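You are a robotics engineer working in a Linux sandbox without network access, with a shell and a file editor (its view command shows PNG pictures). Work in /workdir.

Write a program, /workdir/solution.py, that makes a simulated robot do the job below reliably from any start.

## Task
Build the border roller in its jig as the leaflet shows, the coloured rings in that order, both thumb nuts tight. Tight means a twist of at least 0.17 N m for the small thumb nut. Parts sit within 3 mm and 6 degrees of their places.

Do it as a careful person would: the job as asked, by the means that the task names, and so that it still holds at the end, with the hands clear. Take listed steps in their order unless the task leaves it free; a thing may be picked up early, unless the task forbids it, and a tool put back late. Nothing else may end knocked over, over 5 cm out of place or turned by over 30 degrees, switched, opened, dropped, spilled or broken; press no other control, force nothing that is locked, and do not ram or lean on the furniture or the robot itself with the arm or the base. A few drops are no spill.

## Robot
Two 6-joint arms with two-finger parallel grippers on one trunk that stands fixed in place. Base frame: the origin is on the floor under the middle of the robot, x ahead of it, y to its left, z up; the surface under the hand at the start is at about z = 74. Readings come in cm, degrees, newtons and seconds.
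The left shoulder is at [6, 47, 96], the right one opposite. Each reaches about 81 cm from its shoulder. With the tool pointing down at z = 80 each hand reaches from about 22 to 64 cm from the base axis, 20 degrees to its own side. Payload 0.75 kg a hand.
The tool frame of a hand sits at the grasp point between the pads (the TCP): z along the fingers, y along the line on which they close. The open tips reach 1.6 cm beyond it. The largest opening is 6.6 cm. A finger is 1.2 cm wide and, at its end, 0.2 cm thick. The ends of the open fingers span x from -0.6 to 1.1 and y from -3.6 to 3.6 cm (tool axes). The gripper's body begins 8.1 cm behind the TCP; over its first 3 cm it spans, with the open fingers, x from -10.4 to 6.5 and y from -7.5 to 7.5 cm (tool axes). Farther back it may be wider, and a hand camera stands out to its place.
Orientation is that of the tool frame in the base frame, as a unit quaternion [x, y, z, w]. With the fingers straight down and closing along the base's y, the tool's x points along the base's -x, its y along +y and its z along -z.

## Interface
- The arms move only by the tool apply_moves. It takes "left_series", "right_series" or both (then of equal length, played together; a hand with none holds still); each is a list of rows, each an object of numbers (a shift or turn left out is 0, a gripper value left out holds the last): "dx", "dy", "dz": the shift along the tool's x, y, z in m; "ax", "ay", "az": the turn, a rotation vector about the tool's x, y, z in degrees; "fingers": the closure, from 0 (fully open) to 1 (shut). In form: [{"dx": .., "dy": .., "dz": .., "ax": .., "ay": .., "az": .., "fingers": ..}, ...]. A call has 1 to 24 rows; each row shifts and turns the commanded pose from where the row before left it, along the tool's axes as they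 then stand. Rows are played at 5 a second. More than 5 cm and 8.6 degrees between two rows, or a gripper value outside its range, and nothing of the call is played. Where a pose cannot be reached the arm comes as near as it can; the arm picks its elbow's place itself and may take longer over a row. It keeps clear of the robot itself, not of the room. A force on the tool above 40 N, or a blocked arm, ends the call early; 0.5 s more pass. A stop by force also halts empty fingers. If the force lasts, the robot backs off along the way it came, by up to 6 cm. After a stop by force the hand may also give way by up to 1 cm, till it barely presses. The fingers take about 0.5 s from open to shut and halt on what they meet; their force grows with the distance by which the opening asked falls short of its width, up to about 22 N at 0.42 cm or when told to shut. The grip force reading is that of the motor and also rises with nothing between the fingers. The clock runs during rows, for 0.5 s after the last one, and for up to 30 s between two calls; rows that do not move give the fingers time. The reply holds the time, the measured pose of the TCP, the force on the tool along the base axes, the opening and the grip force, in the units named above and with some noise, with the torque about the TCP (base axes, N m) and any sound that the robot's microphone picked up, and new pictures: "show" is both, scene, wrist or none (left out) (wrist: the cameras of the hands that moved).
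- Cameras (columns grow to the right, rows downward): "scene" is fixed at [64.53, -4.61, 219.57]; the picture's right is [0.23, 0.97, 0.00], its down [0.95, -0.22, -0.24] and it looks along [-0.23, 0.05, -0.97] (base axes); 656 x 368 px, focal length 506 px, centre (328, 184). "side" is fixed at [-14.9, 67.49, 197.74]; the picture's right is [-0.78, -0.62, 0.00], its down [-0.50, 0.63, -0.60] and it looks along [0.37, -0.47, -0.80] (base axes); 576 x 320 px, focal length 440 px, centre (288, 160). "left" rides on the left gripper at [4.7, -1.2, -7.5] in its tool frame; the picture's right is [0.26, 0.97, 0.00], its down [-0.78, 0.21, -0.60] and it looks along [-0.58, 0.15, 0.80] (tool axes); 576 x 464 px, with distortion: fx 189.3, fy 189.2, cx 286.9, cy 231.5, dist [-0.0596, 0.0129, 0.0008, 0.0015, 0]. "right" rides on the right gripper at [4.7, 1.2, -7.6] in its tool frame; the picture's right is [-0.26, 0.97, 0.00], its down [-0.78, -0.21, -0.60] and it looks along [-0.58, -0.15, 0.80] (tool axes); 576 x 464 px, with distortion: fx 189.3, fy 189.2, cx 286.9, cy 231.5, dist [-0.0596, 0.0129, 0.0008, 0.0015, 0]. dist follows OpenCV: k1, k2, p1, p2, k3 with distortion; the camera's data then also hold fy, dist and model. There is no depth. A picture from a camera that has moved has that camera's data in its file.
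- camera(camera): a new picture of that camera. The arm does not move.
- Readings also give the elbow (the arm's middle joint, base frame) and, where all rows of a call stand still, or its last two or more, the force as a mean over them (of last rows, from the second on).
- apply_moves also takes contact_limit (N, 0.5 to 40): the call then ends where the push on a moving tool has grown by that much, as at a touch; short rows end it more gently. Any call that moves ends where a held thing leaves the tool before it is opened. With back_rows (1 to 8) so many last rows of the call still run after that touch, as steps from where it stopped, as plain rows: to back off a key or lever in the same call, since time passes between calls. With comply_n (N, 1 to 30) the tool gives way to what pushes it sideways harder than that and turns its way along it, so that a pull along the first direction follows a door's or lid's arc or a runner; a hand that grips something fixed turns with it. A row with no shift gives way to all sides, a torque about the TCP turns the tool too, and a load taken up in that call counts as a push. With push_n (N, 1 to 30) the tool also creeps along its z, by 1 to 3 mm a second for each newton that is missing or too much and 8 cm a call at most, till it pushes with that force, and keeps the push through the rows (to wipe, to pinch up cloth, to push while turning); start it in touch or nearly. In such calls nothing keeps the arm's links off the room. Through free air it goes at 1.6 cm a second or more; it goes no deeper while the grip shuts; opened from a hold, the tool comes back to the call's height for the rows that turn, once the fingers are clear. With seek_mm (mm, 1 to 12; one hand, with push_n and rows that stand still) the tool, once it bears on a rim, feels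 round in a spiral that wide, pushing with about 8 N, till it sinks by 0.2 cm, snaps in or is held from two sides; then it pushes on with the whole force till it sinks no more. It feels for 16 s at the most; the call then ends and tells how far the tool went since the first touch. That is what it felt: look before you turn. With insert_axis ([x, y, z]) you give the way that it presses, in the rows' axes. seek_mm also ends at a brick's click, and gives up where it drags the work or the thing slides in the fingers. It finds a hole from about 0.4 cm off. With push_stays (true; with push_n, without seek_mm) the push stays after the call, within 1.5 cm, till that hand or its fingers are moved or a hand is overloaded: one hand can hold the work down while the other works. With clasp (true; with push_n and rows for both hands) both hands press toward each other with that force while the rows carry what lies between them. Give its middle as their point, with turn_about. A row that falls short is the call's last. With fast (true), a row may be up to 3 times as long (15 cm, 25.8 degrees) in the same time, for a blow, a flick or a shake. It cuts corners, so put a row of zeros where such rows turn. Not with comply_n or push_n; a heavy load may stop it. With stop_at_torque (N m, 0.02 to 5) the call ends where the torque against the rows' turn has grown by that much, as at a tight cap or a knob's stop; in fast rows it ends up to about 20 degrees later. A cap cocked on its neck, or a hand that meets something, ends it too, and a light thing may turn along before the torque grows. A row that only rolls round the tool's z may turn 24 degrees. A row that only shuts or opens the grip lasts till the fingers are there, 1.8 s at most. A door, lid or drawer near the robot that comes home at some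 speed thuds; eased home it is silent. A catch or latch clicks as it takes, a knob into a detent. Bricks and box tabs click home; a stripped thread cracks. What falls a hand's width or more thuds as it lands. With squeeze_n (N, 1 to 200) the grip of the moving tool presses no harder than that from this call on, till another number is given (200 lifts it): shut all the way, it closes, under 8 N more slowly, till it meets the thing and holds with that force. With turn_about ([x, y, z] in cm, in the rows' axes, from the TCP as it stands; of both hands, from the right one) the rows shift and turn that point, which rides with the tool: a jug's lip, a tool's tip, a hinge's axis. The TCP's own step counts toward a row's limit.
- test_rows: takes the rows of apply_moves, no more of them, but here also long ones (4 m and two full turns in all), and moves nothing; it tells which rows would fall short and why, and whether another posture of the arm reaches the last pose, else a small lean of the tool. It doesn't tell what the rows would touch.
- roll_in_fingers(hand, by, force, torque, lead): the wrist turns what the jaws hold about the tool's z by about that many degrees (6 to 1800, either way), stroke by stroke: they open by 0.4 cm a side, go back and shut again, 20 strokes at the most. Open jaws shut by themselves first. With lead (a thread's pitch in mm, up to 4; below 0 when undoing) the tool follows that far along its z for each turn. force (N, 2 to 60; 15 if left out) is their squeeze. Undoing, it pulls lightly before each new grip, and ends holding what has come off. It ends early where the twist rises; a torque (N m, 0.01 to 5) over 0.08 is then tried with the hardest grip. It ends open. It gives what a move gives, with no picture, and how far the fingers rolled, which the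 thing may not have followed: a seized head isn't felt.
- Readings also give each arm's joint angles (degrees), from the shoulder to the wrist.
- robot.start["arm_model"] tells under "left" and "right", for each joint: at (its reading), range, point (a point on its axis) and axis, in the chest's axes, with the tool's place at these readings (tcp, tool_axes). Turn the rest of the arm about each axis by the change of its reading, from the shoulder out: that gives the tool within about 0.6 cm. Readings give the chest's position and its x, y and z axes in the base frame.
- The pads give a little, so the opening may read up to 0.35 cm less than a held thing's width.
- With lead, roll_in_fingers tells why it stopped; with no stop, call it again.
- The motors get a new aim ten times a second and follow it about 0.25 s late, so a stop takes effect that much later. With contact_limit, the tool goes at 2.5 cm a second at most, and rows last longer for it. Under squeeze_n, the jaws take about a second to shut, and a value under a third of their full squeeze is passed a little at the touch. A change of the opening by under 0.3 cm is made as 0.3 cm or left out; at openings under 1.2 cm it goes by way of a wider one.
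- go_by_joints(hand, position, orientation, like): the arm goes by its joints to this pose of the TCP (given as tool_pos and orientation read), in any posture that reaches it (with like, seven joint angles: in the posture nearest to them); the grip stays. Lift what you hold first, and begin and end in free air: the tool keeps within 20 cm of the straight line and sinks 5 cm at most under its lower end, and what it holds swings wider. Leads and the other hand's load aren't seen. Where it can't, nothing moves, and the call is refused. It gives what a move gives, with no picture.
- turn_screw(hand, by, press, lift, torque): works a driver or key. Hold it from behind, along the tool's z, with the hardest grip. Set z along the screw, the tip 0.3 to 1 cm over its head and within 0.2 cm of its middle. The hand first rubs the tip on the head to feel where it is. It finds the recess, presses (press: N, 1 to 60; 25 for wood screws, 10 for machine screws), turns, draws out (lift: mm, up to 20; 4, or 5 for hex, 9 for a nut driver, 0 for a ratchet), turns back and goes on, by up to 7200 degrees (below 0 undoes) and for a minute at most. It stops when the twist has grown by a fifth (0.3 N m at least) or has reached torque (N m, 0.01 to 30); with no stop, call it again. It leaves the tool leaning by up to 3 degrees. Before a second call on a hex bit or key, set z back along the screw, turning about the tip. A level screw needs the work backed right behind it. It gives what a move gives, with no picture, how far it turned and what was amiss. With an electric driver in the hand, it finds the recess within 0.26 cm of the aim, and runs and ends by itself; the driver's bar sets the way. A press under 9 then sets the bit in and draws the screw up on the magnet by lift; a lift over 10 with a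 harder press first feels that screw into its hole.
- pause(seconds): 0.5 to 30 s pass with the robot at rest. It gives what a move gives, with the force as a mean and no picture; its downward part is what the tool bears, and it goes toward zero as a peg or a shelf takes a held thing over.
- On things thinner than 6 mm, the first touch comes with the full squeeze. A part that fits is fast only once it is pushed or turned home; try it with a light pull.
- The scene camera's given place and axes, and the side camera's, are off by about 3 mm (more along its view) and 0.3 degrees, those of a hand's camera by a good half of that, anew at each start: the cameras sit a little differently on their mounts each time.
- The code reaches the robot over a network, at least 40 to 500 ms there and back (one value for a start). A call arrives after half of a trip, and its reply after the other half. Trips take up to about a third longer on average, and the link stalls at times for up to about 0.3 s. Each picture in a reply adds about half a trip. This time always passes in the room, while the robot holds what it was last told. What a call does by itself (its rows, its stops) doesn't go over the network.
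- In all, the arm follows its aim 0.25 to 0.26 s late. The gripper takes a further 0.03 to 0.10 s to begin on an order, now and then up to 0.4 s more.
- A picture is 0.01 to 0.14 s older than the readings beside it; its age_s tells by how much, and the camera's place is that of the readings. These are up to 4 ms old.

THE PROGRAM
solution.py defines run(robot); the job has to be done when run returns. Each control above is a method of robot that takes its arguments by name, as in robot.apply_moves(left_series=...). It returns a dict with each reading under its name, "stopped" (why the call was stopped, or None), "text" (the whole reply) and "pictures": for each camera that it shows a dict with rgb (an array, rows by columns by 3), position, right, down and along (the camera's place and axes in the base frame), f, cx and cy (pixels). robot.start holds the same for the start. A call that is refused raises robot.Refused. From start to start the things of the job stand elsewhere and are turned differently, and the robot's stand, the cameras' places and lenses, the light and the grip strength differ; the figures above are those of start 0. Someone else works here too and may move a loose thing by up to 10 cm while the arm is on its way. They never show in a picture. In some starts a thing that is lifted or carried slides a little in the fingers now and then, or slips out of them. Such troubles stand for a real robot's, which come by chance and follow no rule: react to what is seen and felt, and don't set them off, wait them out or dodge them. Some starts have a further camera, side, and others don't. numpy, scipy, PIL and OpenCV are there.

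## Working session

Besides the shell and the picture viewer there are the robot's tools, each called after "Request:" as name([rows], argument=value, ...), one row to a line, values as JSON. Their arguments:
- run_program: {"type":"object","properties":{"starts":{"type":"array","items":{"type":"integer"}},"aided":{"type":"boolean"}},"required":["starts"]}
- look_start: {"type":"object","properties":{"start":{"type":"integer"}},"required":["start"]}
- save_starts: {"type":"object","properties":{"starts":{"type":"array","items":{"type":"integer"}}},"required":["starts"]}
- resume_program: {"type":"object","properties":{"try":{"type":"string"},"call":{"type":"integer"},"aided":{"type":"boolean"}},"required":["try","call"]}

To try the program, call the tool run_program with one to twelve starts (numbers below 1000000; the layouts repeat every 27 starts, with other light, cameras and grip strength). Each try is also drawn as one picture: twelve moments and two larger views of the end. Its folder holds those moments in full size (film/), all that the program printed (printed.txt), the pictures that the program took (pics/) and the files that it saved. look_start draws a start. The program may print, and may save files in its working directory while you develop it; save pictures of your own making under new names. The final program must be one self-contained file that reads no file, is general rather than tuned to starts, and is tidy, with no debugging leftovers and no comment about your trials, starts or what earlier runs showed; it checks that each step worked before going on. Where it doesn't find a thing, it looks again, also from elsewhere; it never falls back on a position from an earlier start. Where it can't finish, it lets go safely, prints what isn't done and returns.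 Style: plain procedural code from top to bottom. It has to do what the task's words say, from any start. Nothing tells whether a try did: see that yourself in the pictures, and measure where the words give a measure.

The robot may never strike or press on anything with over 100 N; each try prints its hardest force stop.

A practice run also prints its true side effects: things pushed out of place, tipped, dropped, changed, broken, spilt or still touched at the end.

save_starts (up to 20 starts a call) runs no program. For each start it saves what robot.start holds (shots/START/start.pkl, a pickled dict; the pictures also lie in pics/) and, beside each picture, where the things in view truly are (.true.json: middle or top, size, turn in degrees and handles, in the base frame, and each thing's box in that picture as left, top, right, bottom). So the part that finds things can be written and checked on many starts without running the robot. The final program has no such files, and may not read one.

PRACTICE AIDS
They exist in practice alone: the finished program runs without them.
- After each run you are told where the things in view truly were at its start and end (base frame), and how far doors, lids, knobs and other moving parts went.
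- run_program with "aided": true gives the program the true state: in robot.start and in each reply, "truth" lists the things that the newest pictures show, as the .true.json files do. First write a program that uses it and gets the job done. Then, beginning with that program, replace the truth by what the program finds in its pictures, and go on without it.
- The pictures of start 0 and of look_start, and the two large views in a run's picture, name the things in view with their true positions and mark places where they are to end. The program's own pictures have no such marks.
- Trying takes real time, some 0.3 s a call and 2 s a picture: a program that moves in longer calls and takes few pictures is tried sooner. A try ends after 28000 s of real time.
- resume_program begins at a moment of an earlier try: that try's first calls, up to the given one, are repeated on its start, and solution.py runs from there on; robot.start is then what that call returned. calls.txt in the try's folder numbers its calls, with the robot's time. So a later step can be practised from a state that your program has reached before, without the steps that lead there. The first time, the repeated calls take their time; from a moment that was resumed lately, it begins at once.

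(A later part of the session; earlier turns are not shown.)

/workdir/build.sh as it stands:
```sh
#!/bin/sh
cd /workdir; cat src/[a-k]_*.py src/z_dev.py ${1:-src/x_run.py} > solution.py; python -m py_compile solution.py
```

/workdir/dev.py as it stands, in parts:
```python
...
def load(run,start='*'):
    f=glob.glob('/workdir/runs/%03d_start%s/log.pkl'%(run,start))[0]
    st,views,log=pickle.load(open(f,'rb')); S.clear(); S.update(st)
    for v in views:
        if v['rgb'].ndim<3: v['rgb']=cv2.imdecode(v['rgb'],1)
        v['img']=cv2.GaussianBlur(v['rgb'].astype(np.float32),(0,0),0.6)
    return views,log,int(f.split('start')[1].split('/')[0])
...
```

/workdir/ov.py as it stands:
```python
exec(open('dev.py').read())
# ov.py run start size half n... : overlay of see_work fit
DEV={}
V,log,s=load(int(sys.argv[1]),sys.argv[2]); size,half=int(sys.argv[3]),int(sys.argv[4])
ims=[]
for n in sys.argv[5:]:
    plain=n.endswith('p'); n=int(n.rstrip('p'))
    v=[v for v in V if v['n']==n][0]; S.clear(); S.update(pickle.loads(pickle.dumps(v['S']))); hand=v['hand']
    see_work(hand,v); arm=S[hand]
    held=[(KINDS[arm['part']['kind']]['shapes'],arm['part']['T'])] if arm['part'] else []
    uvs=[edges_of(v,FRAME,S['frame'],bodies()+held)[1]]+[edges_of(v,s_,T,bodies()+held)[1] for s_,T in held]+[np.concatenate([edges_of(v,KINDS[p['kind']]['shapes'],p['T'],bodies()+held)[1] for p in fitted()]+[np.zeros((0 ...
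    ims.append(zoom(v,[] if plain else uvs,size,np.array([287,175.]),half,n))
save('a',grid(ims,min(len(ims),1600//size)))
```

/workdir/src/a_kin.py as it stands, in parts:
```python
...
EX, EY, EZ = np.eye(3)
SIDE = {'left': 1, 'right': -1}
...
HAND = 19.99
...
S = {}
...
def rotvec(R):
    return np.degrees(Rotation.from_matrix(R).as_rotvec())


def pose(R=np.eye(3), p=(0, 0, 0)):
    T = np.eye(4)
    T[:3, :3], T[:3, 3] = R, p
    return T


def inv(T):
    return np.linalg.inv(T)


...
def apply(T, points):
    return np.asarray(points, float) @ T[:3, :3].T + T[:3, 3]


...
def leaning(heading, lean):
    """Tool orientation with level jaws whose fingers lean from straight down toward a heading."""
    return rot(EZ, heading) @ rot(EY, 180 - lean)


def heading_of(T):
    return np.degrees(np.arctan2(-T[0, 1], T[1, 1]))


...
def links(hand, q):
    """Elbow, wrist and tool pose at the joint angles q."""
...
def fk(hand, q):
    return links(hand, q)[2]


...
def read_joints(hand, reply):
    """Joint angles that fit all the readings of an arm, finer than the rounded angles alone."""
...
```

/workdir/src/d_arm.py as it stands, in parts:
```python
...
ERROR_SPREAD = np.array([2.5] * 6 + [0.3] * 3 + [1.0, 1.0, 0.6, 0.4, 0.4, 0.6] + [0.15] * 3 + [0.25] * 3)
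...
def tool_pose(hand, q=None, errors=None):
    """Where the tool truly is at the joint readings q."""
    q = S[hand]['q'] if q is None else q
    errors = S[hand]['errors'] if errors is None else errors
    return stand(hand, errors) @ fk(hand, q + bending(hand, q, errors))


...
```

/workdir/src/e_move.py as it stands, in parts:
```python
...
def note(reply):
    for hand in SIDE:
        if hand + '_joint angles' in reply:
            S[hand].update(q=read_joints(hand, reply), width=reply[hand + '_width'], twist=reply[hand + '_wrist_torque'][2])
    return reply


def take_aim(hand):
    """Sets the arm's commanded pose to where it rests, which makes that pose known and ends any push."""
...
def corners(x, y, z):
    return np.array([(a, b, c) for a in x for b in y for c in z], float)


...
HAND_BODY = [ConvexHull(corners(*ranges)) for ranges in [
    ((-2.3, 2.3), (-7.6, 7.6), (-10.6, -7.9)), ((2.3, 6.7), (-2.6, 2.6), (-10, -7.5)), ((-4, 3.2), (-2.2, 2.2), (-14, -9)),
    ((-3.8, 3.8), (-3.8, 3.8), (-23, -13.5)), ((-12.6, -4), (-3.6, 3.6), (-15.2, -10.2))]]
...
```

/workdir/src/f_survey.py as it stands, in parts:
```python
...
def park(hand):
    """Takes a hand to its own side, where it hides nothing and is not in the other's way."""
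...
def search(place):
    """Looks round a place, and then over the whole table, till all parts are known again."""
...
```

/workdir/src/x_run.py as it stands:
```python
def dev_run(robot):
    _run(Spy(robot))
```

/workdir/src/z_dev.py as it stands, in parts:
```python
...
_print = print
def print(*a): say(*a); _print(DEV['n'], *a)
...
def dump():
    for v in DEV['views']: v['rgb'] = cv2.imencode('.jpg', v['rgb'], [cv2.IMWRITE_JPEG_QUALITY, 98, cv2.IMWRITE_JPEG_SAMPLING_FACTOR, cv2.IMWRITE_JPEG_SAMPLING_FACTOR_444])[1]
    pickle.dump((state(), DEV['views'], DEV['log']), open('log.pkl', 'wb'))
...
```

```bash
cd /workdir; grep -l "robot's body" runs/*/dev.txt; grep -h "out of reach, appr" runs/03*/dev.txt | sed 's/.*(row [0-9]*: //; s/;.*//' | sort | uniq -c; cat > t41.py <<'EOF'
from dev import *
for s in (5,0):
    V,log,_=load(31,s)
    for n,name,kw,r in log:
        if "robot's body" in r['text'] and n<(50 if s==5 else 325):
            hand='left' if 'left_series' in kw else 'right'
            q=read_joints(hand,r); e,w,T=links(hand,q)
            print(s,n,hand,q,'elbow',e,'wrist',w,'tool',T[:3,3],'hd %.0f lean %.0f'%(heading_of(T),np.degrees(np.arccos(-T[2,2]))))
    print([r['text'] for n,name,kw,r in log if "robot's body" in r['text']][0])
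    print([list(r.keys()) for n,name,kw,r in log if "robot's body" in r['text']][0])
EOF
python t41.py
```

```text
runs/031_start0/dev.txt
runs/031_start5/dev.txt
      4 joint 2 at its end (1 is at the shoulder)
      1 the arm is stretched
     48 the arm would meet the robot's body
5 23 left [ 76.31  41.58  85.75 -41.88  34.74  70.01] elbow [ 11.77  23.33 114.49] wrist [17.41  0.15 96.3 ] tool [26.68 -5.75 79.6 ] hd -37 lean 33
5 26 left [ 76.34  42.05  85.3  -41.17  34.99  69.22] elbow [ 11.79  23.18 114.29] wrist [17.42  0.   96.09] tool [26.59 -5.78 79.29] hd -37 lean 33
5 28 left [ 76.24  41.94  84.9  -40.12  35.37  68.01] elbow [ 11.82  23.22 114.33] wrist [17.54 -0.1  96.35] tool [26.62 -5.84 79.49] hd -37 lean 33
5 29 left [ 76.23  41.7   84.98 -39.5   35.43  67.3 ] elbow [ 11.81  23.3  114.44] wrist [17.53 -0.07 96.51] tool [26.53 -5.81 79.61] hd -37 lean 32
5 30 left [ 76.23  41.71  85.   -38.61  35.53  66.3 ] elbow [ 11.81  23.3  114.43] wrist [17.54 -0.06 96.5 ] tool [26.39 -5.74 79.5 ] hd -37 lean 32
5 35 left [ 78.4   45.92  75.9  -42.16  50.94  84.13] elbow [ 11.17  21.83 112.59] wrist [16.29 -3.14 96.77] tool [27.43 -5.59 80.35] hd -18 lean 35
5 36 left [ 78.39  46.11  75.9  -42.39  51.38  83.69] elbow [ 11.18  21.78 112.51] wrist [16.3  -3.14 96.61] tool [27.51 -5.4  80.21] hd -18 lean 35
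5 37 left [ 78.41  46.13  75.93 -42.36  52.2   82.91] elbow [ 11.17  21.77 112.5 ] wrist [16.28 -3.14 96.58] tool [27.55 -5.1  80.18] hd -19 lean 35
5 38 left [ 78.43  46.41  75.75 -42.81  53.3   82.11] elbow [ 11.18  21.69 112.37] wrist [16.28 -3.19 96.41] tool [27.72 -4.78 80.09] hd -19 lean 35
5 39 left [ 78.45  46.41  75.95 -42.89  54.2   81.29] elbow [ 11.17  21.69 112.37] wrist [16.25 -3.14 96.32] tool [27.76 -4.38 80.02] hd -19 lean 35
5 41 left [ 78.46  46.41  76.59 -43.3   54.26  80.59] elbow [ 11.17  21.69 112.37] wrist [16.2  -2.96 96.04] tool [27.78 -4.03 79.78] hd -20 lean 36
5 42 left [ 78.46  46.41  76.79 -43.49  55.17  80.31] elbow [ 11.17  21.69 112.37] wrist [16.19 -2.91 95.95] tool [27.86 -3.62 79.74] hd -20 lean 36
5 47 left [ 78.87  48.98  76.99 -46.6   53.96  83.22] elbow [ 11.13  20.96 111.19] wrist [15.81 -2.87 93.57] tool [27.91 -3.54 77.68] hd -20 lean 37
5 48 left [ 78.86  48.97  77.01 -46.62  53.92  83.22] elbow [ 11.13  20.96 111.2 ] wrist [15.82 -2.86 93.58] tool [27.93 -3.54 77.68] hd -20 lean 37
clock: 92.2
left_tool_pos: [26.67, -5.74, 79.6]
left_orientation: [0.308, 0.907, -0.067, 0.279]
left_force: [-0.9, 2.8, 2.4]
left_wrist_torque: [0.11, 0.04, 0.14]
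left_width: 3.59
left_gripper_force: 0.1
left_joint angles: [76.3, 41.6, 0.0, 85.7, -41.9, 34.7, 70.0]
left_elbow: [11.79, 23.31, 114.5]
left hand out of reach, approached as far as the arm can: row 3 (row 3: the arm would meet the robot's body; short by 0.7 cm and 0.0 degrees)
right_tool_pos: [31.4, -52.23, 101.25]
right_orientation: [-0.103, 0.991, 0.011, 0.082]
right_force: [0.9, 1.0, 0.2]
right_wrist_torque: [-0.03, 0.02, 0.05]
right_width: 6.6
right_gripper_force: 0.0
right_joint angles: [-15.1, -23.7, 0.0, 123.2, 4.7, 72.3, -28.1]
right_elbow: [-0.4, -45.31, 125.91]
left joints allow a turn about the tool's z of: [20.0, 0.0]
chest position: [-0.01, 0.01, 96.0]
chest axes: [[1.0, 0.0, 0.0], [0.0, 1.0, 0.0], [0.0, 0.0, 1.0]]
['stopped', 'text', 'clock', 'left_tool_pos', 'left_orientation', 'left_force', 'left_wrist_torque', 'left_width', 'left_gripper_force', 'left_joint angles', 'left_elbow', 'left hand out of reach, approached as far as the arm can', 'right_tool_pos', 'right_orientation', 'right_force', 'right_wrist_torque', 'right_width', 'right_gripper_force', 'right_joint angles', 'right_elbow', "left joints allow a turn about the tool's z of", 'chest position', 'chest axes']
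0 305 right [ 75.88  38.94  88.79 -30.51  26.91  58.31] elbow [ 11.73 -24.22 115.59] wrist [17.52 -1.21 97.24] tool [24.25  6.72 80.16] hd 43 lean 31
0 308 right [ 75.86  39.38  88.55 -30.57  26.32  58.41] elbow [ 11.78 -24.08 115.41] wrist [17.56 -1.13 96.97] tool [24.24  6.92 79.94] hd 43 lean 32
0 310 right [ 75.88  39.92  87.85 -30.28  26.38  57.83] elbow [ 11.81 -23.9  115.19] wrist [17.6  -0.9  96.81] tool [24.25  7.17 79.77] hd 43 lean 32
0 312 right [ 75.89  39.95  87.4  -30.28  27.08  57.72] elbow [ 11.81 -23.89 115.18] wrist [17.62 -0.76 96.98] tool [24.36  7.22 79.93] hd 43 lean 31
0 317 right [ 75.91  38.37  88.91 -28.09  28.93  55.2 ] elbow [ 11.67 -24.41 115.82] wrist [17.48 -1.26 97.66] tool [24.03  6.13 80.27] hd 43 lean 30
0 318 right [ 76.08  38.37  88.92 -28.09  29.62  54.91] elbow [ 11.6  -24.39 115.82] wrist [17.34 -1.23 97.65] tool [23.91  5.95 80.18] hd 44 lean 29
0 320 right [ 76.1   38.47  88.98 -26.    32.21  51.72] elbow [ 11.61 -24.36 115.78] wrist [17.33 -1.24 97.54] tool [23.69  5.01 79.65] hd 44 lean 27
0 321 right [ 76.07  38.49  88.7  -25.31  33.92  50.61] elbow [ 11.62 -24.35 115.77] wrist [17.37 -1.16 97.64] tool [23.72  4.6  79.58] hd 44 lean 25
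0 323 right [ 76.07  37.96  88.73 -24.88  34.78  49.71] elbow [ 11.57 -24.53 115.99] wrist [17.36 -1.18 98.07] tool [23.7   4.44 79.96] hd 44 lean 25
0 324 right [ 76.06  37.72  88.76 -24.5   35.69  48.7 ] elbow [ 11.55 -24.62 116.09] wrist [17.36 -1.2  98.25] tool [23.68  4.18 80.07] hd 45 lean 25
clock: 665.0
left_tool_pos: [32.21, 52.66, 101.07]
left_orientation: [0.145, 0.986, 0.014, 0.086]
left_force: [0.7, 1.3, -0.1]
left_wrist_torque: [0.01, 0.02, 0.01]
left_width: 6.5
left_gripper_force: 0.1
left_joint angles: [-13.8, -22.7, 0.0, 122.8, 2.3, 70.2, -31.2]
left_elbow: [0.1, 45.48, 125.99]
right_tool_pos: [24.25, 6.71, 80.17]
right_orientation: [-0.344, 0.899, 0.131, 0.237]
right_force: [0.1, -0.3, 2.3]
right_wrist_torque: [-0.15, 0.06, -0.08]
right_width: 3.57
right_gripper_force: 0.1
right_joint angles: [75.9, 38.9, 0.0, 88.8, -30.5, 26.9, 58.3]
right_elbow: [11.71, -24.19, 115.57]
right hand out of reach, approached as far as the arm can: row 4 (row 4: the arm would meet the robot's body; short by 0.8 cm and 0.0 degrees)
right joints allow a turn about the tool's z of: [60.0, 0.0]
chest position: [0.01, -0.01, 96.01]
chest axes: [[1.0, 0.0, 0.0], [0.0, 1.0, 0.0], [0.0, 0.0, 1.0]]
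['stopped', 'text', 'clock', 'left_tool_pos', 'left_orientation', 'left_force', 'left_wrist_torque', 'left_width', 'left_gripper_force', 'left_joint angles', 'left_elbow', 'right_tool_pos', 'right_orientation', 'right_force', 'right_wrist_torque', 'right_width', 'right_gripper_force', 'right_joint angles', 'right_elbow', 'right hand out of reach, approached as far as the arm can', "right joints allow a turn about the tool's z of", 'chest position', 'chest axes']
```

View /workdir/runs/031_start5/film.png

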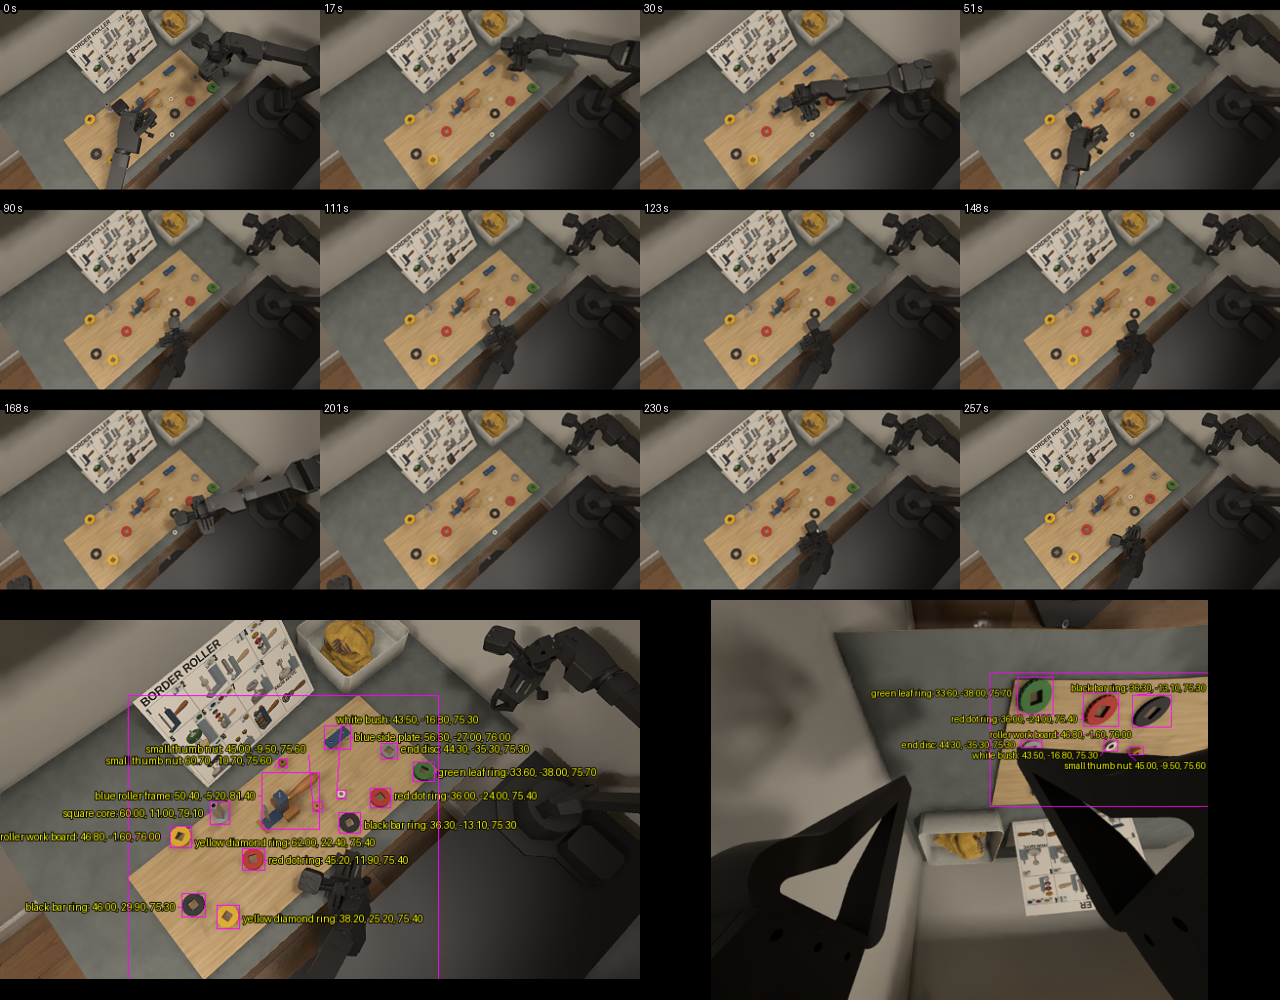

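```bash
cd /workdir; cat > src/x_body.py <<'EOF'
def dev_run(robot):
    import re
    S.clear(); S.update(robot=robot, parts=[])
    for hand in SIDE:
        S[hand] = {'errors': np.zeros(len(ERROR_SPREAD)), 'learnt': np.zeros((2, 6)), 'part': None, 'touching': False, 'shut': False}
    note(robot.start)
    for hand in SIDE:
        take_aim(hand); park(hand); take_aim(hand)
    out = []
    def row(A, B):
        step = inv(A) @ B
        return dict(zip(('dx', 'dy', 'dz', 'ax', 'ay', 'az'), np.r_[step[:3, 3] / 100, rotvec(step[:3, :3])].round(8).tolist()))
    first = True
    for hand, ys in (('left', (-12, -8, -4, 0, 4, 8, 12, 16, 20, 26)), ('right', (-4, 4))):
        s = SIDE[hand]
        for y in ys:
            for z in (88, 93, 98, 106):
                for hd, lean in ((-40, 30), (0, 30), (-80, 30), (-40, 50), (-40, 10)):
                    R = leaning(hd * s, lean)
                    Ts = [fk(hand, S[hand]['aim'])] + [pose(R, np.array([x, y * s, z]) + HAND * R[:, 2]) for x in np.linspace(25, 7.4, 23)]
                    try:
                        r = robot.test_rows(**{hand + '_series': [row(A, B) for A, B in zip(Ts, Ts[1:])]})
                        t = r['text']
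                    except robot.Refused as e:
                        t = 'REFUSED ' + str(e)
                    out.append((hand, y, z, hd, lean, t))
    pickle.dump(out, open('body.pkl', 'wb'))
    for o in out[60:63]: _print(o)
EOF
./build.sh src/x_body.py
```

```text
(no output)
```

Request:
run_program(starts=[5])

```text
start 5: the program ran to its end; ended at 70 s after 246 calls; force stops 0; side effects: none; picture: runs/032_start5/film.png
truly, at the start (base frame, cm): white bush middle [28.1, -4.0, 74.4], turned 87.0 degrees; square core middle [59.3, 11.5, 79.1], turned -46.0 degrees; black bar ring middle [45.5, 30.5, 75.3], turned -90.0 degrees; red dot ring middle [34.9, -23.2, 75.4], turned -97.0 degrees; yellow diamond ring middle [37.7, 25.9, 75.4], turned -165.0 degrees; green leaf ring middle [32.4, -37.2, 75.7], turned -72.0 degrees; yellow diamond ring middle [61.5, 22.8, 75.4], turned -62.0 degrees; red dot ring middle [44.5, 12.5, 75.4], turned -25.0 degrees; black bar ring middle [35.3, -12.4, 75.3], turned 76.0 degrees; end disc middle [43.1, -34.7, 75.3], turned 98.0 degrees; white bush middle [42.5, -16.1, 75.3], turned 111.0 degrees; blue side plate middle [55.5, -26.5, 76.0], turned -90.0 degrees; small thumb nut middle [59.8, -10.2, 75.6], turned 23.0 degrees; small thumb nut middle [44.1, -8.9, 75.6], turned -84.0 degrees; blue roller frame middle [49.5, -4.6, 81.4], turned -90.0 degrees; roller work board middle [46.0, -1.0, 76.0], turned -90.0 degrees
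truly, at the end (base frame, cm): white bush middle [28.1, -4.0, 74.4], turned 87.0 degrees; square core middle [59.3, 11.5, 79.1], turned -46.0 degrees; black bar ring middle [45.5, 30.5, 75.3], turned -90.0 degrees; red dot ring middle [34.9, -23.2, 75.4], turned -97.0 degrees; yellow diamond ring middle [37.7, 25.9, 75.4], turned -165.0 degrees; green leaf ring middle [32.4, -37.2, 75.7], turned -72.0 degrees; yellow diamond ring middle [61.5, 22.8, 75.4], turned -62.0 degrees; red dot ring middle [44.5, 12.5, 75.4], turned -25.0 degrees; black bar ring middle [35.3, -12.4, 75.3], turned 76.0 degrees; end disc middle [43.1, -34.7, 75.3], turned 98.0 degrees; white bush middle [42.5, -16.1, 75.3], turned 111.0 degrees; blue side plate middle [55.5, -26.5, 76.0], turned -90.0 degrees; small thumb nut middle [59.8, -10.2, 75.6], turned 23.0 degrees; small thumb nut middle [44.1, -8.9, 75.6], turned -84.0 degrees
('left', 0, 88, -40, 30, "left hand would fall short: row 9, 10, 11, 12, 13, 14, 15, 16, 17, 18, 19, 20, 21, 22, 23 (row 9: the arm would meet the robot's body; short by 1.1 cm and 0.0 degrees; no clear posture reaches the last pose from here)")
('left', 0, 88, 0, 30, "left hand would fall short: row 9, 10, 11, 12, 13, 14, 15, 16, 17, 18, 19, 20, 21, 22, 23 (row 9: the arm would meet the robot's body; short by 0.4 cm and 0.0 degrees; no clear posture reaches the last pose from here)")
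('left', 0, 88, -80, 30, "left hand would fall short: row 3, 4, 5, 6, 7, 8, 9, 10, 11, 12, 13, 14, 15, 16, 17, 18, 19, 20, 21, 22, 23 (row 3: the arm would meet the robot's body; short by 1.1 cm and 0.0 degrees; no clear posture reaches the last pose from here)")
real 79 s
```

```bash
cd /workdir; cat > t42.py <<'EOF'
import pickle,re,numpy as np
o=pickle.load(open('runs/032_start5/body.pkl','rb'))
xs=np.linspace(25,7.4,23)
cur=None
for hand,y,z,hd,lean,t in o:
    m=re.search(r'\(row (\d+): (.*?); short by ([\d.]+) cm',t)
    if (hand,y,z)!=cur: cur=(hand,y,z); print('\n%s y%3d z%3d'%cur,end=' | ')
    if not m: print('   free ',end=' ')
    else: print('%5.1f%s%s'%(xs[int(m[1])-1]+float(m[3]),'b' if 'body' in m[2] else m[2][:1]+m[2][6:7],'!' if m[1]=='1' else ' '),end=' ')
EOF
python t42.py
```

```text
left y-12 z 88 |  29.6j2!  29.2j2!  29.4j2!  29.5j2!  29.4j2! 
left y-12 z 93 |  27.9j2!  27.7j2!  27.9j2!  27.9j2!  27.8j2! 
left y-12 z 98 |  27.0j2!  26.9j2!  27.0j2!  27.1j2!  26.9j2! 
left y-12 z106 |  27.5j2!  27.4j2!  27.6j2!  27.5j2!  27.5j2! 
left y -8 z 88 |  25.6j2!  25.7j2!  25.6j2!  25.6j2!  25.6j2! 
left y -8 z 93 |  19.7b   17.6b   24.5b   15.5b   22.5b  
left y -8 z 98 |  17.5b   12.5b   22.7b    7.7b   21.8b  
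left y -8 z106 |    free     free     free     free     free  
left y -4 z 88 |  19.7b   18.7b   24.5b   18.7b   22.5b  
left y -4 z 93 |  19.7b   17.5b   24.5b   15.6b   22.5b  
left y -4 z 98 |  17.5b   12.5b   22.7b     free   21.8b  
left y -4 z106 |    free     free     free     free     free  
left y  0 z 88 |  19.7b   19.0b   24.5b   18.5b   22.5b  
left y  0 z 93 |  19.8b   17.5b   24.5b   15.6b   22.5b  
left y  0 z 98 |  17.5b   12.5b   22.7b    7.8b   21.8b  
left y  0 z106 |    free     free     free     free     free  
left y  4 z 88 |  19.8b   19.2b   24.5b   18.5b   22.5b  
left y  4 z 93 |  19.8b   17.5b   24.5b   15.5b   22.5b  
left y  4 z 98 |  17.5b   12.5b   22.7b    7.8b   21.8b  
left y  4 z106 |    free     free     free     free     free  
left y  8 z 88 |  20.0b   19.4b   24.5b   18.3b   22.5b  
left y  8 z 93 |  19.8b   17.5b   24.5b   15.5b   22.4b  
left y  8 z 98 |  17.5b   12.5b   22.8b    7.8b   21.7b  
left y  8 z106 |    free     free     free     free     free  
left y 12 z 88 |  19.8b   19.5b   24.5b   18.3b   22.4b  
left y 12 z 93 |  19.8b   17.6b   24.5b   15.5b   22.4b  
left y 12 z 98 |  17.5b   12.5b   22.6b    7.8b   21.7b  
left y 12 z106 |    free     free     free     free     free  
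left y 16 z 88 |  19.8b   19.5b   24.5b   18.5b   22.4b  
left y 16 z 93 |  19.8b   17.6b   24.5b   15.5b   22.4b  
left y 16 z 98 |  17.5b   12.5b   22.6b    7.8b   21.7b  
left y 16 z106 |    free     free     free     free     free  
left y 20 z 88 |  19.8b   19.4b   24.5b   44.3tm!  22.4b  
left y 20 z 93 |  19.8b   17.6b   24.5b   15.6b   22.5b  
left y 20 z 98 |  17.5b   12.5b   22.7b    7.8b   21.7b  
left y 20 z106 |    free     free     free     free     free  
left y 26 z 88 |  19.8b   19.3b   24.5b   42.9tm!  22.4b  
left y 26 z 93 |  31.4tm!  17.6b   24.5b   15.4b   22.5b  
left y 26 z 98 |  17.5b   12.5b   22.7b   34.4tm!  21.7b  
left y 26 z106 |    free     free     free     free     free  
right y -4 z 88 |  19.7b   18.7b   24.5b   18.7b   22.5b  
right y -4 z 93 |  19.7b   17.6b   24.5b   15.6b   22.5b  
right y -4 z 98 |  17.5b   12.5b   22.7b     free   21.8b  
right y -4 z106 |    free     free     free     free     free  
right y  4 z 88 |  19.8b   19.2b   24.5b   18.5b   22.5b  
right y  4 z 93 |  19.8b   17.5b   24.5b   15.5b   22.5b  
right y  4 z 98 |  17.5b   12.5b   22.7b    7.8b   21.8b  
right y  4 z106 |    free     free     free     free     free  
```

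```bash
cd /workdir; cat > t43.py <<'EOF'
from dev import *
data={88:[19.8,19.4,24.5,18.5,22.5],93:[19.8,17.5,24.5,15.5,22.5],98:[17.5,12.5,22.7,7.8,21.8],106:[0]*5}
P=np.concatenate([h.points for h in HAND_BODY])
def limit(z,hd,lean,X0,Z0,m,P=P):
    p=(P+HAND*EZ)@leaning(hd,lean).T+[0,0,z]
    dz=np.maximum(p[:,2]-Z0,0); ok=dz<m
    return (X0+np.sqrt(m*m-dz[ok]**2)-p[ok,0]).max() if ok.any() else 0
for X0,Z0,m in ((17.5,89,0.1),(12.6,84,5),(9.6,80,8),(11.6,82,6),(7.6,79,10),(9.6,81,8)):
    print(X0,Z0,m)
    for z in data: print('  ',z,np.array([limit(z,*o,X0,Z0,m) for o in ((-40,30),(0,30),(-80,30),(-40,50),(-40,10))])-data[z])
EOF
python t43.py; cat t14.py pl.sh
```

```text
17.5 89 0.1
   88 [3.92 3.   0.12 5.18 0.5 ]
   93 [0.61 0.91 0.12 2.61 0.5 ]
   98 [2.91 5.91 1.92 8.91 1.2 ]
   106 [0 0 0 0 0]
12.6 84 5
   88 [ 0.61 -0.32  0.12  4.16  0.5 ]
   93 [0.61 0.91 0.12 2.46 0.5 ]
   98 [1.97 5.49 1.08 8.27 0.84]
   106 [0 0 0 0 0]
9.6 80 8
   88 [ 0.61 -0.99  0.12  1.01  0.5 ]
   93 [ 0.03  0.84 -0.24  1.08  0.24]
   98 [ 0.45  3.68 -1.49  5.81 -0.55]
   106 [0 0 0 0 0]
11.6 82 6
   88 [ 0.61 -0.99  0.12  2.46  0.5 ]
   93 [ 0.36  0.91 -0.12  1.68  0.5 ]
   98 [ 1.15  4.38 -0.22  6.94  0.3 ]
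   106 [0 0 0 0 0]
7.6 79 10
   88 [ 0.61 -0.99  0.12  1.15  0.5 ]
   93 [-0.11  0.71 -0.41  0.9   0.15]
   98 [ 0.19  3.41 -1.57  5.58 -0.81]
   106 [0 0 0 0 0]
9.6 81 8
   88 [ 0.61 -0.99  0.12  2.44  0.5 ]
   93 [ 0.14  0.91 -0.13  1.41  0.43]
   98 [ 0.91  4.15 -0.4   6.77  0.04]
   106 [0 0 0 0 0]
exec(open('dev.py').read())
# offline planning check on all layouts using the truth
def setup(s):
    tr=truth(s); b=[t for t in tr if 'board' in t['name']][0]['centre']
    S.clear(); S.update(board=pose(p=[b[0],b[1],74.9]),parts=[]); S['frame']=S['board']@FRAME_IN_JIG; S['jig']=S['board']
    for h in SIDE: S[h]={'errors':np.zeros(21),'part':None}
    for t in tr:
        k=[k for k in KINDS if all(w in t['name'] for w in k.split())]
        if not k: continue
        k=k[0]; T=resting(k,t['centre'][:2],t['yaw']+90*(k=='side plate'),t['tilt']>3)
        if k=='side plate': T[2,3]+=PLATE_REST
        S['parts'].append(dict(kind=k,T=T,state='loose'))
def relocate(part):
    m1,hand,G=plan_moving(part,obstacles(part)); txt=''
    if m1<0.3 and part['kind'] not in ('nut','core','side plate'):
        t0=time.time(); m,h,T,way=plan_drag(part)
        txt='[pinch%.2f drag %s%.2f'%(m1,(h or '-')[0],m)
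        if m>m1:
            part['T']=shifted(part['T'],way); txt+=' lean%.0f roll%.0f way %.0f %.0f %.0fs]'%(np.degrees(np.arccos(-T[2,2])),np.degrees(np.arctan2(T[2,1],-T[2,0])),*way[:2],time.time()-t0)
            m1,hand,G=plan_moving(part,obstacles(part))
    if hand is None: raise Trouble(txt+' out of reach')
    part['T']=free_spot(hand,part,G)
    return txt+'%s%.1f>'%(hand[0],m1)
if __name__=='__main__':
 for s in map(int,sys.argv[1:]):
    setup(s); o=[]; t0=time.time()
    for i,k in enumerate(ORDER):
        if i==2:
            for p in loose():
                if np.linalg.norm((p['T']-S['frame'])[:2,3])<20 and plan_moving(p,np.r_[obstacles(p),roller_points()])[0]<0.5:
                    try: o.append('early '+p['kind']+' '+relocate(p))
                    except Trouble as t: o.append('**early %s %s'%(p['kind'],t))
        parts=loose(k)
        if not parts: o.append(k+' none'); continue
        m,part,hand,G=plan_fitting(parts); txt=''
        try:
          if m<0.55:
            txt='(%.1f)'%m
            part=max(parts,key=lambda p:plan_moving(p,obstacles(p))[0]); txt+=relocate(part)
            m,p2,hand,G=plan_fitting([part])
            if p2 is None: raise Trouble('second')
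          T=best_turn(hand,part,G)[1]; hd=heading_of(T@G)-azimuth(hand,T[:3,3])
          o.append('%s %s%s%.1f/%.0f'%(k[:3],txt,hand[0].upper(),m,np.degrees(np.arccos(-G[2,2]))))
        except Trouble as t:
          part=parts[0]; o.append('**%s %s %s'%(k,t,part['T'][:3,3])); T=S['frame']@next_seat(k)
        part.update(seat=inv(S['frame'])@T,T=T,state='fitted')
        if k=='nut': o.append('stroke %d'%max(np.subtract(*stroke_ends(h,part)) for h in SIDE))
    print(s,S['board'][:2,3],int(time.time()-t0),'s',', '.join(o),flush=True)
#!/bin/sh
cd /workdir; python t14.py 0 2 4 6 8 10 12 14 16 18 20 22 24 26 > /tmp/a.txt 2>&1 & python t14.py 1 3 5 7 9 11 13 15 17 19 21 23 25 > /tmp/b.txt 2>&1; wait
cat /tmp/a.txt /tmp/b.txt | sort -n | python -c "
import sys,re
for l in sys.stdin:
    p=l.strip().split(', '); print(p[0].split(' s ')[0], [x for x in p if '**' in x or 'early' in x or re.search(r'[LRlr]-?0\.[0-5]',x) or (x.startswith('stroke') and int(x[7:])<110)], sum('>' in x for x in p))"
```

```bash
cd /workdir; show(){ echo "== $1"; awk -v a=$2 -v b=$3 '$1>=a && $1<=b' runs/031_start$1/dev.txt | cut -c1-150; }; show 7 138 200; show 20 96 140; show 13 385 485; show 13 625 645
```

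```text
== 7
 139  282      work 0.59 moved [-0.05 -0.18 -0.15  0.8 ] jig [45.86 -0.76 74.84]
 139  282      axle 0.77 [ 0.08  0.08 -0.01]
 139  282      colour 0.61
 139  282 CP fit the black ring real 488
 139  282  move bush 0.00 None [54.1   1.47 74.9 ]
 139  282  move bush 0.00 None [54.1   1.47 74.9 ]
 139  282  drag bush 0.77 left [54.1   1.47 74.9 ] [0. 9. 0.] lean 48 roll -10
 140  310      again 0.77 [ 0.07 -0.01  0.06 -0.02  0.01 -0.  ]
 142  313      again 0.80 [ 0.01 -0.04  0.02 -0.02 -0.07  0.  ]
 149  324 Setback: the bush is not where it was
 149  324 CP fit the black ring real 547
 151  330  list 1 True 14
 151  330  move bush 0.00 None [54.33  2.06 74.88]
 151  330  move bush 0.02 left [54.33  2.06 74.88]
 151  330  drag bush 0.77 left [54.33  2.06 74.88] [0. 9. 0.] lean 44 roll -80
 152  358      again 0.73 [ 0.03  0.15  0.07 -0.02 -0.02  0.  ]
 154  360      again 0.72 [ 0.01 -0.   -0.02 -0.01 -0.02  0.  ]
 161  372 Setback: the bush is not where it was
 161  372 CP fit the black ring real 605
 163  378  list 1 True 14
 163  378  move bush 0.00 None [54.29  2.12 74.89]
 163  378  move bush 0.00 None [54.29  2.12 74.89]
 163  378  drag bush 0.77 left [54.29  2.12 74.89] [0. 9. 0.] lean 44 roll -80
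 164  406      again 0.74 [ 0.04  0.17  0.08 -0.04 -0.04  0.  ]
 166  408      again 0.77 [-0.02 -0.02 -0.03 -0.02 -0.03  0.  ]
 173  420 Setback: the bush is not where it was
 173  420 CP fit the black ring real 667
 175  426  list 1 True 14
 175  426  move bush 0.00 None [54.3   2.49 74.89]
 175  426  move bush 0.10 left [54.3   2.49 74.89]
 175  426  drag bush 0.79 left [54.3   2.49 74.89] [1.68 6.28 0.  ] lean 40 roll -80
 176  453      again 0.71 [ 0.04  0.13  0.09 -0.01 -0.02  0.  ]
 178  456      again 0.74 [-0.01 -0.01 -0.02 -0.02 -0.04  0.  ]
 185  467 Setback: the bush is not where it was
 185  467 CP fit the black ring real 728
 187  473  list 1 True 14
 187  473  plan black ring 0.92 left [ 33.59 -12.57  74.98]
 188  478      again 0.54 [ 0.   -0.04  0.03  0.06  0.26 -0.75]
 190  481      again 0.45 [ 0.02 -0.02 -0.05 -0.    0.22 -0.18]
 195  488      held 0.53 [-0.03  0.03  0.14  0.66 -0.33  0.58]
 195  488  took 5.18 26.10 [ 0.02  0.03  0.08  0.63 -0.25  0.27]
 196  494      held 0.61 [ 0.    0.   -0.    0.06  0.08  0.17]
 196  494      work 0.59 moved [ 0.03  0.13  0.09 -0.56] jig [45.84 -0.67 74.95]
 196  494      low left [ 0.11  0.99 -0.01]
== 20
  97  223      work 0.61 moved [-0.08 -0.02 -0.25  0.54] jig [46.16 -0.55 74.89]
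  97  223      axle 0.55 [ 0.1   0.05 -0.07]
  97  223      colour 0.66
  97  223 CP fit the black ring real 325
  97  223  move black ring 0.00 None [59.75  0.24 74.98]
  97  223  move black ring 0.00 None [59.75  0.24 74.98]
  97  223  drag black ring 0.28 left [59.75  0.24 74.98] [-3.11 11.59  0.  ] lean 52 roll -40
  98  241      again 0.60 [-0.14 -0.01 -0.06  0.22  0.56 -0.18]
 100  244      again 0.62 [-0.03 -0.01 -0.02  0.16 -0.38 -0.38]
 107  257 Setback: the black ring is not where it was
 107  257 CP fit the black ring real 373
 109  263  list 1 True 14
 109  263  move black ring 0.00 None [59.23  1.57 74.92]
 109  263  move black ring 0.08 left [59.23  1.57 74.92]
 109  263  drag black ring 0.69 left [59.23  1.57 74.92] [-1.68  6.28  0.  ] lean 48 roll -70
 110  285      again 0.54 [-0.23 -0.06  0.02  0.36  0.09  3.87]
 112  288      again 0.58 [ 0.05 -0.07 -0.11 -0.07  0.11 -0.11]
 118  298 Setback: the black ring is not where it was
 118  298 CP fit the black ring real 436
 120  304  list 1 True 14
 120  304  move black ring 0.22 left [58.19  3.53 74.97]
 121  317      again 0.63 [-0.04 -0.08 -0.05  0.64  0.19  1.02]
 123  321      again 0.75 [ 0.06 -0.09 -0.06 -0.41  0.04 -0.06]
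 130  330      held 0.72 [-0.24  0.1   0.22  2.47 -0.1   2.38]
 130  330  took 5.17 25.60 [-0.13  0.1   0.21  2.62 -0.18  2.3 ]
 132  342      held 0.73 [ 0.03  0.02  0.06  1.78 -0.07  1.43]
 136  349      again 0.64 [-0.13 -0.05  0.06 -0.3   0.43  0.3 ]
 136  349  put down left [36.26 -6.69 74.9 ]
 136  349 CP fit the black ring real 500
 136  349  plan black ring 0.96 left [36.08 -6.71 75.02]
 137  361      again 0.58 [-0.05  0.03  0.07  0.28 -0.29  0.56]
 139  365      again 0.62 [-0.03 -0.03 -0.07  0.17  0.16 -0.15]
== 13
 388  718      held 0.88 [-0.    0.01  0.01 -0.04 -0.05  0.02]
 388  718  took 2.86 31.80 [ 0.13  0.01  0.17 -0.38 -0.17  0.31]
 389  723      held 0.83 [ 0.01  0.    0.   -0.03 -0.    0.05]
 389  723      work 0.55 moved [ 0.04  0.05 -0.06  0.35] jig [45.51 -1.35 74.9 ]
 396  731    peck 13.10 no f-0.05 l-0.08 z0.03 t-0.3,0.1 y-0.0 hd 46
 398  733      held 0.83 [-0.    0.    0.01 -0.02 -0.1   0.  ]
 398  733      work 0.52 moved [-0.01 -0.01  0.02 -0.16] jig [45.5  -1.36 74.94]
 401  737    peck 13.10 no f0.19 l-0.10 z0.10 t0.5,-0.3 y0.1 hd 46
 403  739      held 0.84 [-0.01 -0.    0.    0.07 -0.01 -0.04]
 403  739      work 0.52 moved [ 0.   -0.    0.01 -0.03] jig [45.49 -1.36 74.95]
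 410  746    peck 13.10 no f0.19 l-0.15 z0.09 t-0.0,0.0 y-0.1 hd 46
 412  749      held 0.83 [-0.    0.    0.   -0.02 -0.09  0.02]
 412  749      work 0.54 moved [-0.04 -0.02  0.05  0.41] jig [45.47 -1.4  74.99]
 417  770    TEXT ['stopped in row 3 (right hand): it sank and bears again, or is held from two sides; the commanded pose is now the measured one']
 418  771    seek 13.10 OK f-0.03 l-0.26 z-0.71 t-0.3,-0.2 y0.3 hd 47
 421  775      work 0.42 moved [ 0.1   0.12 -0.15 -0.31] jig [45.57 -1.26 74.82]
 421  775      axle 0.36 [-0.01 -0.03  1.92]
 421  775      colour 0.71
 423  786      work 0.58 moved [ 0.1   0.03  0.22 -1.54] jig [45.51 -1.3  75.05]
 423  786      axle 0.28 [-0.45  0.17  2.23]
 423  786      colour 0.86
 424  792      work 0.47 moved [ 0.02  0.   -0.14  0.06] jig [45.45 -1.26 74.92]
 424  792      axle 0.25 [-0.02  0.07  0.14]
 424  792      colour 0.29
 426  803      work 0.49 moved [-0.05 -0.04  0.05 -0.13] jig [45.44 -1.29 74.94]
 426  803      axle 0.40 [0.02 0.09 2.04]
 426  803      colour 0.78
 427  808      work 0.47 moved [ 0.11 -0.05 -0.09 -0.34] jig [45.57 -1.32 74.87]
 427  808      axle 0.33 [-0.    0.12  2.33]
 427  808      colour 0.66
 427  808 Setback: the side plate is not down on its seat
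 427  808 CP fit the side plate real 1227
 427  808  plan side plate 0.90 left [48.89  0.64 87.71]
 429  819      axle 0.48 [0.04 0.02 1.78]
 429  819      again 0.48 [ 0.02 -0.07 -0.26 -0.46 -0.37  0.7 ]
 431  822      axle 0.46 [0.01 0.03 0.34]
 431  822      again 0.46 [-0.02  0.   -1.44  0.27  0.38 -0.07]
 439  832 Setback: the fingers missed the side plate
 439  832 CP fit the side plate real 1241
 440  834      work 0.59 moved [-0.11  0.06  0.16  0.42] jig [45.47 -1.31 75.03]
 440  834      axle 0.36 [-0.18  0.48  2.39]
 440  834      colour 0.83
 441  839      work 0.46 moved [-0.07  0.   -0.1   0.93] jig [45.44 -1.27 74.94]
 441  839      axle 0.24 [-0.02  0.08  0.12]
 441  839      colour 0.32
 444  851      work 0.50 moved [ 0.04 -0.01  0.05 -0.49] jig [45.44 -1.3  74.95]
 444  851      axle 0.24 [0.01 0.02 0.03]
 444  851      colour 0.46
 445  857      work 0.49 moved [ 0.12 -0.08 -0.09 -0.67] jig [45.54 -1.34 74.89]
 445  857      axle 0.21 [-0.02  0.   -0.34]
 445  857      colour 0.60
 445  857 Setback: the side plate is not down on its seat
 445  857 CP fit the side plate real 1259
 445  857  plan side plate 0.90 left [48.67  1.   88.07]
 447  868      axle 0.46 [ 0.01 -0.02 -0.03]
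 447  868      again 0.46 [ 0.22 -0.49 -2.42  0.48 -0.11  1.49]
 449  871      axle 0.49 [ 0.13 -0.11  2.33]
 449  871      again 0.49 [ 0.12 -0.08  2.36 -0.01 -0.22 -0.18]
 455  878      held 0.84 [  0.29   0.13   0.48   0.29 -10.4   -0.43]
 455  878  took 2.86 31.40 [  0.25   0.13   0.45   0.28 -10.43  -0.43]
 456  881      held 0.81 [-0.    0.01  0.01  0.05  0.03 -0.07]
 456  881      work 0.51 moved [-0.04  0.01  0.13 -0.45] jig [45.47 -1.41 75.  ]
 463  889    peck 13.10 no f-0.05 l0.18 z0.00 t-0.1,-0.0 y0.9 hd -40
 465  891      held 0.81 [ 0.01  0.   -0.01  0.16 -0.06 -0.03]
 465  891      work 0.50 moved [-0.    0.01  0.01  0.31] jig [45.49 -1.39 75.02]
 472  898    peck 13.10 no f0.40 l0.27 z-0.08 t0.1,-0.4 y-0.2 hd -41
 474  901      held 0.81 [-0.08 -0.02 -0.09  0.37 -0.23  0.19]
 474  901      work 0.51 moved [ 0.   -0.06  0.01 -0.18] jig [45.49 -1.44 75.03]
 481  909    peck 13.10 OK f0.01 l-0.13 z-1.05 t-0.8,1.0 y-0.0 hd -41
 484  913      work 0.46 moved [0.01 0.06 0.03 0.6 ] jig [45.47 -1.39 75.06]
 484  913      axle 0.72 [ 0.04 -0.05 -0.05]
 484  913      colour 0.92
 484  913 CP fit the nut real 1336
 484  913  plan nut 0.99 left [40.3  -8.86 74.84]
 485  921      again 0.60 [ 0.27  0.09 -0.07  0.01  0.02  0.  ]
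== 13
 626 1234      work 0.66 moved [-0.04 -0.01  0.01  0.38] jig [45.85 -1.04 75.05]
 626 1234      nut 0.07
 630 1241    stroke right 95.00 twist 0.12 w 2.22 [-0.09  0.08 -0.1 ]
 635 1245    felt [0.12 0.13 0.22 0.23 0.35 0.42]
 638 1252      work 0.68 moved [ 0.07 -0.02  0.01 -0.71] jig [45.84 -1.04 75.06]
 638 1252      nut 0.04
 641 1256 Setback: the fingers missed a nut
 641 1256 CP fit the nut real 1881
 643 1259      work 0.68 moved [-0.45  0.08 -0.08  4.82] jig [45.87 -0.98 74.98]
 643 1259      nut 0.05
```

```bash
cd /workdir; cat > t44.py <<'EOF'
from dev import *
run,s,a,b=map(int,sys.argv[1:5])
V,log,_=load(run,s)
v0=[v for v in V if v['n']<=a][-1]; S.clear(); S.update(v0['S'])
tips=corners((-0.1,0.7),(0,),(1.6,))
for n,name,kw,r in log:
    if a<=n<=b and name!='camera':
        hand=kw.get('hand') or ('left' if 'left_series' in kw else 'right')
        T=tool_pose(hand,read_joints(hand,r)); t=apply(T,tips); t=t[np.argmin(t[:,2])]
        print(n,name,len(kw.get(hand+'_series',[])),'tip',t,'lean %.0f'%np.degrees(np.arccos(-T[2,2])),'w',r[hand+'_width'],'F',r[hand+'_force'])
EOF
python t44.py 31 7 140 149; python t44.py 31 7 152 161;  python t44.py 31 20 98 107; python t44.py 31 20 110 118; grep -A12 "CP fit the bush" runs/031_start7/dev.txt | tail -14 | cut -c1-150; python ov.py 31 7 400 110 142p 149p 154p 161p
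```

```text
140 apply_moves 18 tip [54.16  1.45 78.78] lean 48 w 0.0 F [-8.3, 5.3, 2.7]
141 go_by_joints 0 tip [54.22  1.49 78.74] lean 48 w 0.0 F [-0.6, -0.1, -0.6]
142 apply_moves 5 tip [54.35  1.42 76.83] lean 48 w 0.0 F [-8.4, 5.0, 2.5]
143 apply_moves 2 tip [54.33  1.39 76.46] lean 48 w 0.0 F [-4.3, 2.9, 2.4]
144 apply_moves 2 tip [53.96  1.47 76.01] lean 48 w 0.0 F [0.4, -0.7, 1.1]
145 apply_moves 2 tip [53.95  1.54 75.82] lean 48 w 0.0 F [-2.4, 2.2, 2.8]
146 apply_moves 1 tip [54.07  1.51 75.92] lean 48 w 0.0 F [-7.4, 5.2, 3.1]
147 apply_moves 2 tip [54.27  1.24 75.67] lean 49 w 0.0 F [-4.4, 2.7, 4.7]
148 apply_moves 17 tip [54.46 10.39 75.59] lean 48 w 0.0 F [7.0, -4.0, -5.6]
149 apply_moves 5 tip [54.61 10.36 79.33] lean 49 w 0.0 F [8.1, -3.6, -4.3]
152 apply_moves 18 tip [54.32  2.05 78.71] lean 44 w 0.0 F [-7.1, 5.5, 2.0]
153 go_by_joints 0 tip [54.29  2.08 78.71] lean 44 w 0.0 F [-4.5, 2.3, -0.9]
154 apply_moves 5 tip [54.19  2.25 76.55] lean 44 w 0.0 F [-6.7, 4.8, 2.2]
155 apply_moves 2 tip [54.54  2.19 76.39] lean 44 w 0.0 F [-7.3, 4.5, 3.4]
156 apply_moves 2 tip [54.39  2.27 75.94] lean 44 w 0.0 F [2.7, -1.5, 2.2]
157 apply_moves 2 tip [54.34  2.34 75.92] lean 44 w 0.0 F [3.9, -4.1, -3.7]
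158 apply_moves 2 tip [54.47  2.19 76.41] lean 44 w 0.0 F [2.0, -0.1, -4.2]
159 apply_moves 5 tip [54.6   1.99 75.85] lean 45 w 0.0 F [-7.6, 3.7, 5.0]
160 apply_moves 17 tip [54.57 11.25 75.55] lean 44 w 0.0 F [8.5, -3.9, -4.6]
161 apply_moves 5 tip [54.74 11.27 79.28] lean 44 w 0.0 F [7.8, -3.7, -4.2]
98 apply_moves 14 tip [59.96  0.27 78.96] lean 52 w 0.0 F [-5.9, 3.9, 2.9]
99 go_by_joints 0 tip [60.07  0.23 79.05] lean 52 w 0.0 F [3.6, -2.3, -3.0]
100 apply_moves 5 tip [59.62  0.48 76.58] lean 51 w 0.0 F [-0.4, 1.1, 3.9]
101 apply_moves 2 tip [59.76  0.29 76.33] lean 52 w 0.0 F [-6.5, 4.3, 3.3]
102 apply_moves 1 tip [59.8   0.2  76.37] lean 52 w 0.0 F [-2.4, 1.8, 3.7]
103 apply_moves 2 tip [59.64  0.34 75.95] lean 52 w 0.0 F [-0.6, 0.0, 1.4]
104 apply_moves 1 tip [59.59  0.38 75.84] lean 51 w 0.0 F [1.4, 0.1, 1.6]
105 apply_moves 3 tip [59.62  0.07 75.57] lean 52 w 0.0 F [-3.3, 2.8, 3.7]
106 apply_moves 22 tip [56.49 11.83 75.32] lean 52 w 0.0 F [7.4, -4.0, -4.8]
107 apply_moves 5 tip [56.32 11.75 78.72] lean 52 w 0.0 F [5.2, -2.8, -4.0]
110 apply_moves 20 tip [59.21  1.51 78.79] lean 48 w 0.0 F [-6.7, 4.7, 2.5]
111 go_by_joints 0 tip [59.24  1.56 78.75] lean 48 w 0.0 F [-1.8, 0.7, -0.3]
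112 apply_moves 5 tip [58.92  1.72 76.47] lean 48 w 0.0 F [-1.5, 1.9, 3.3]
113 apply_moves 2 tip [59.03  1.59 76.1 ] lean 48 w 0.0 F [-5.9, 5.5, 3.5]
114 apply_moves 1 tip [59.07  1.55 75.99] lean 48 w 0.0 F [-7.6, 4.4, 3.7]
115 apply_moves 1 tip [59.09  1.53 75.99] lean 48 w 0.0 F [-6.7, 3.7, 3.7]
116 apply_moves 3 tip [59.18  1.47 75.5 ] lean 48 w 0.0 F [-6.7, 4.1, 5.3]
117 apply_moves 12 tip [57.43  7.72 75.19] lean 48 w 0.0 F [8.1, -4.0, -5.1]
118 apply_moves 5 tip [57.24  7.91 78.42] lean 48 w 0.0 F [5.2, -3.3, -4.2]
--
 395  870 CP fit the bush real 1261
 395  870  plan bush 0.00 None None
 395  870  move bush 0.02 left [54.77  3.88 74.88]
 395  870  move bush 0.02 left [54.77  3.88 74.88]
 395  870  drag bush 0.83 left [54.77  3.88 74.88] [-1.68  6.28  0.  ] lean 44 roll -80
 398  904      again 0.70 [ 0.    0.13  0.06 -0.05 -0.06  0.  ]
 400  907      again 0.64 [-0.01  0.03  0.   -0.02  0.01 -0.  ]
 405  915      again 0.72 [ 0.26 -0.66  0.01  0.06  0.02  0.  ]
 405  915  plan bush 0.89 left [53.34  9.66 74.95]
 406  921      again 0.67 [ 0.03 -0.1   0.01 -0.02 -0.01 -0.  ]
 408  924      again 0.59 [-0.03  0.04  0.06 -0.01  0.04 -0.  ]
 415  933      held 0.82 [ 0.    0.01  0.    0.09  0.03 -0.05]
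 415  933  took 1.98 27.50 [ 0.13  0.01  0.04 -0.21  0.13  0.07]
```

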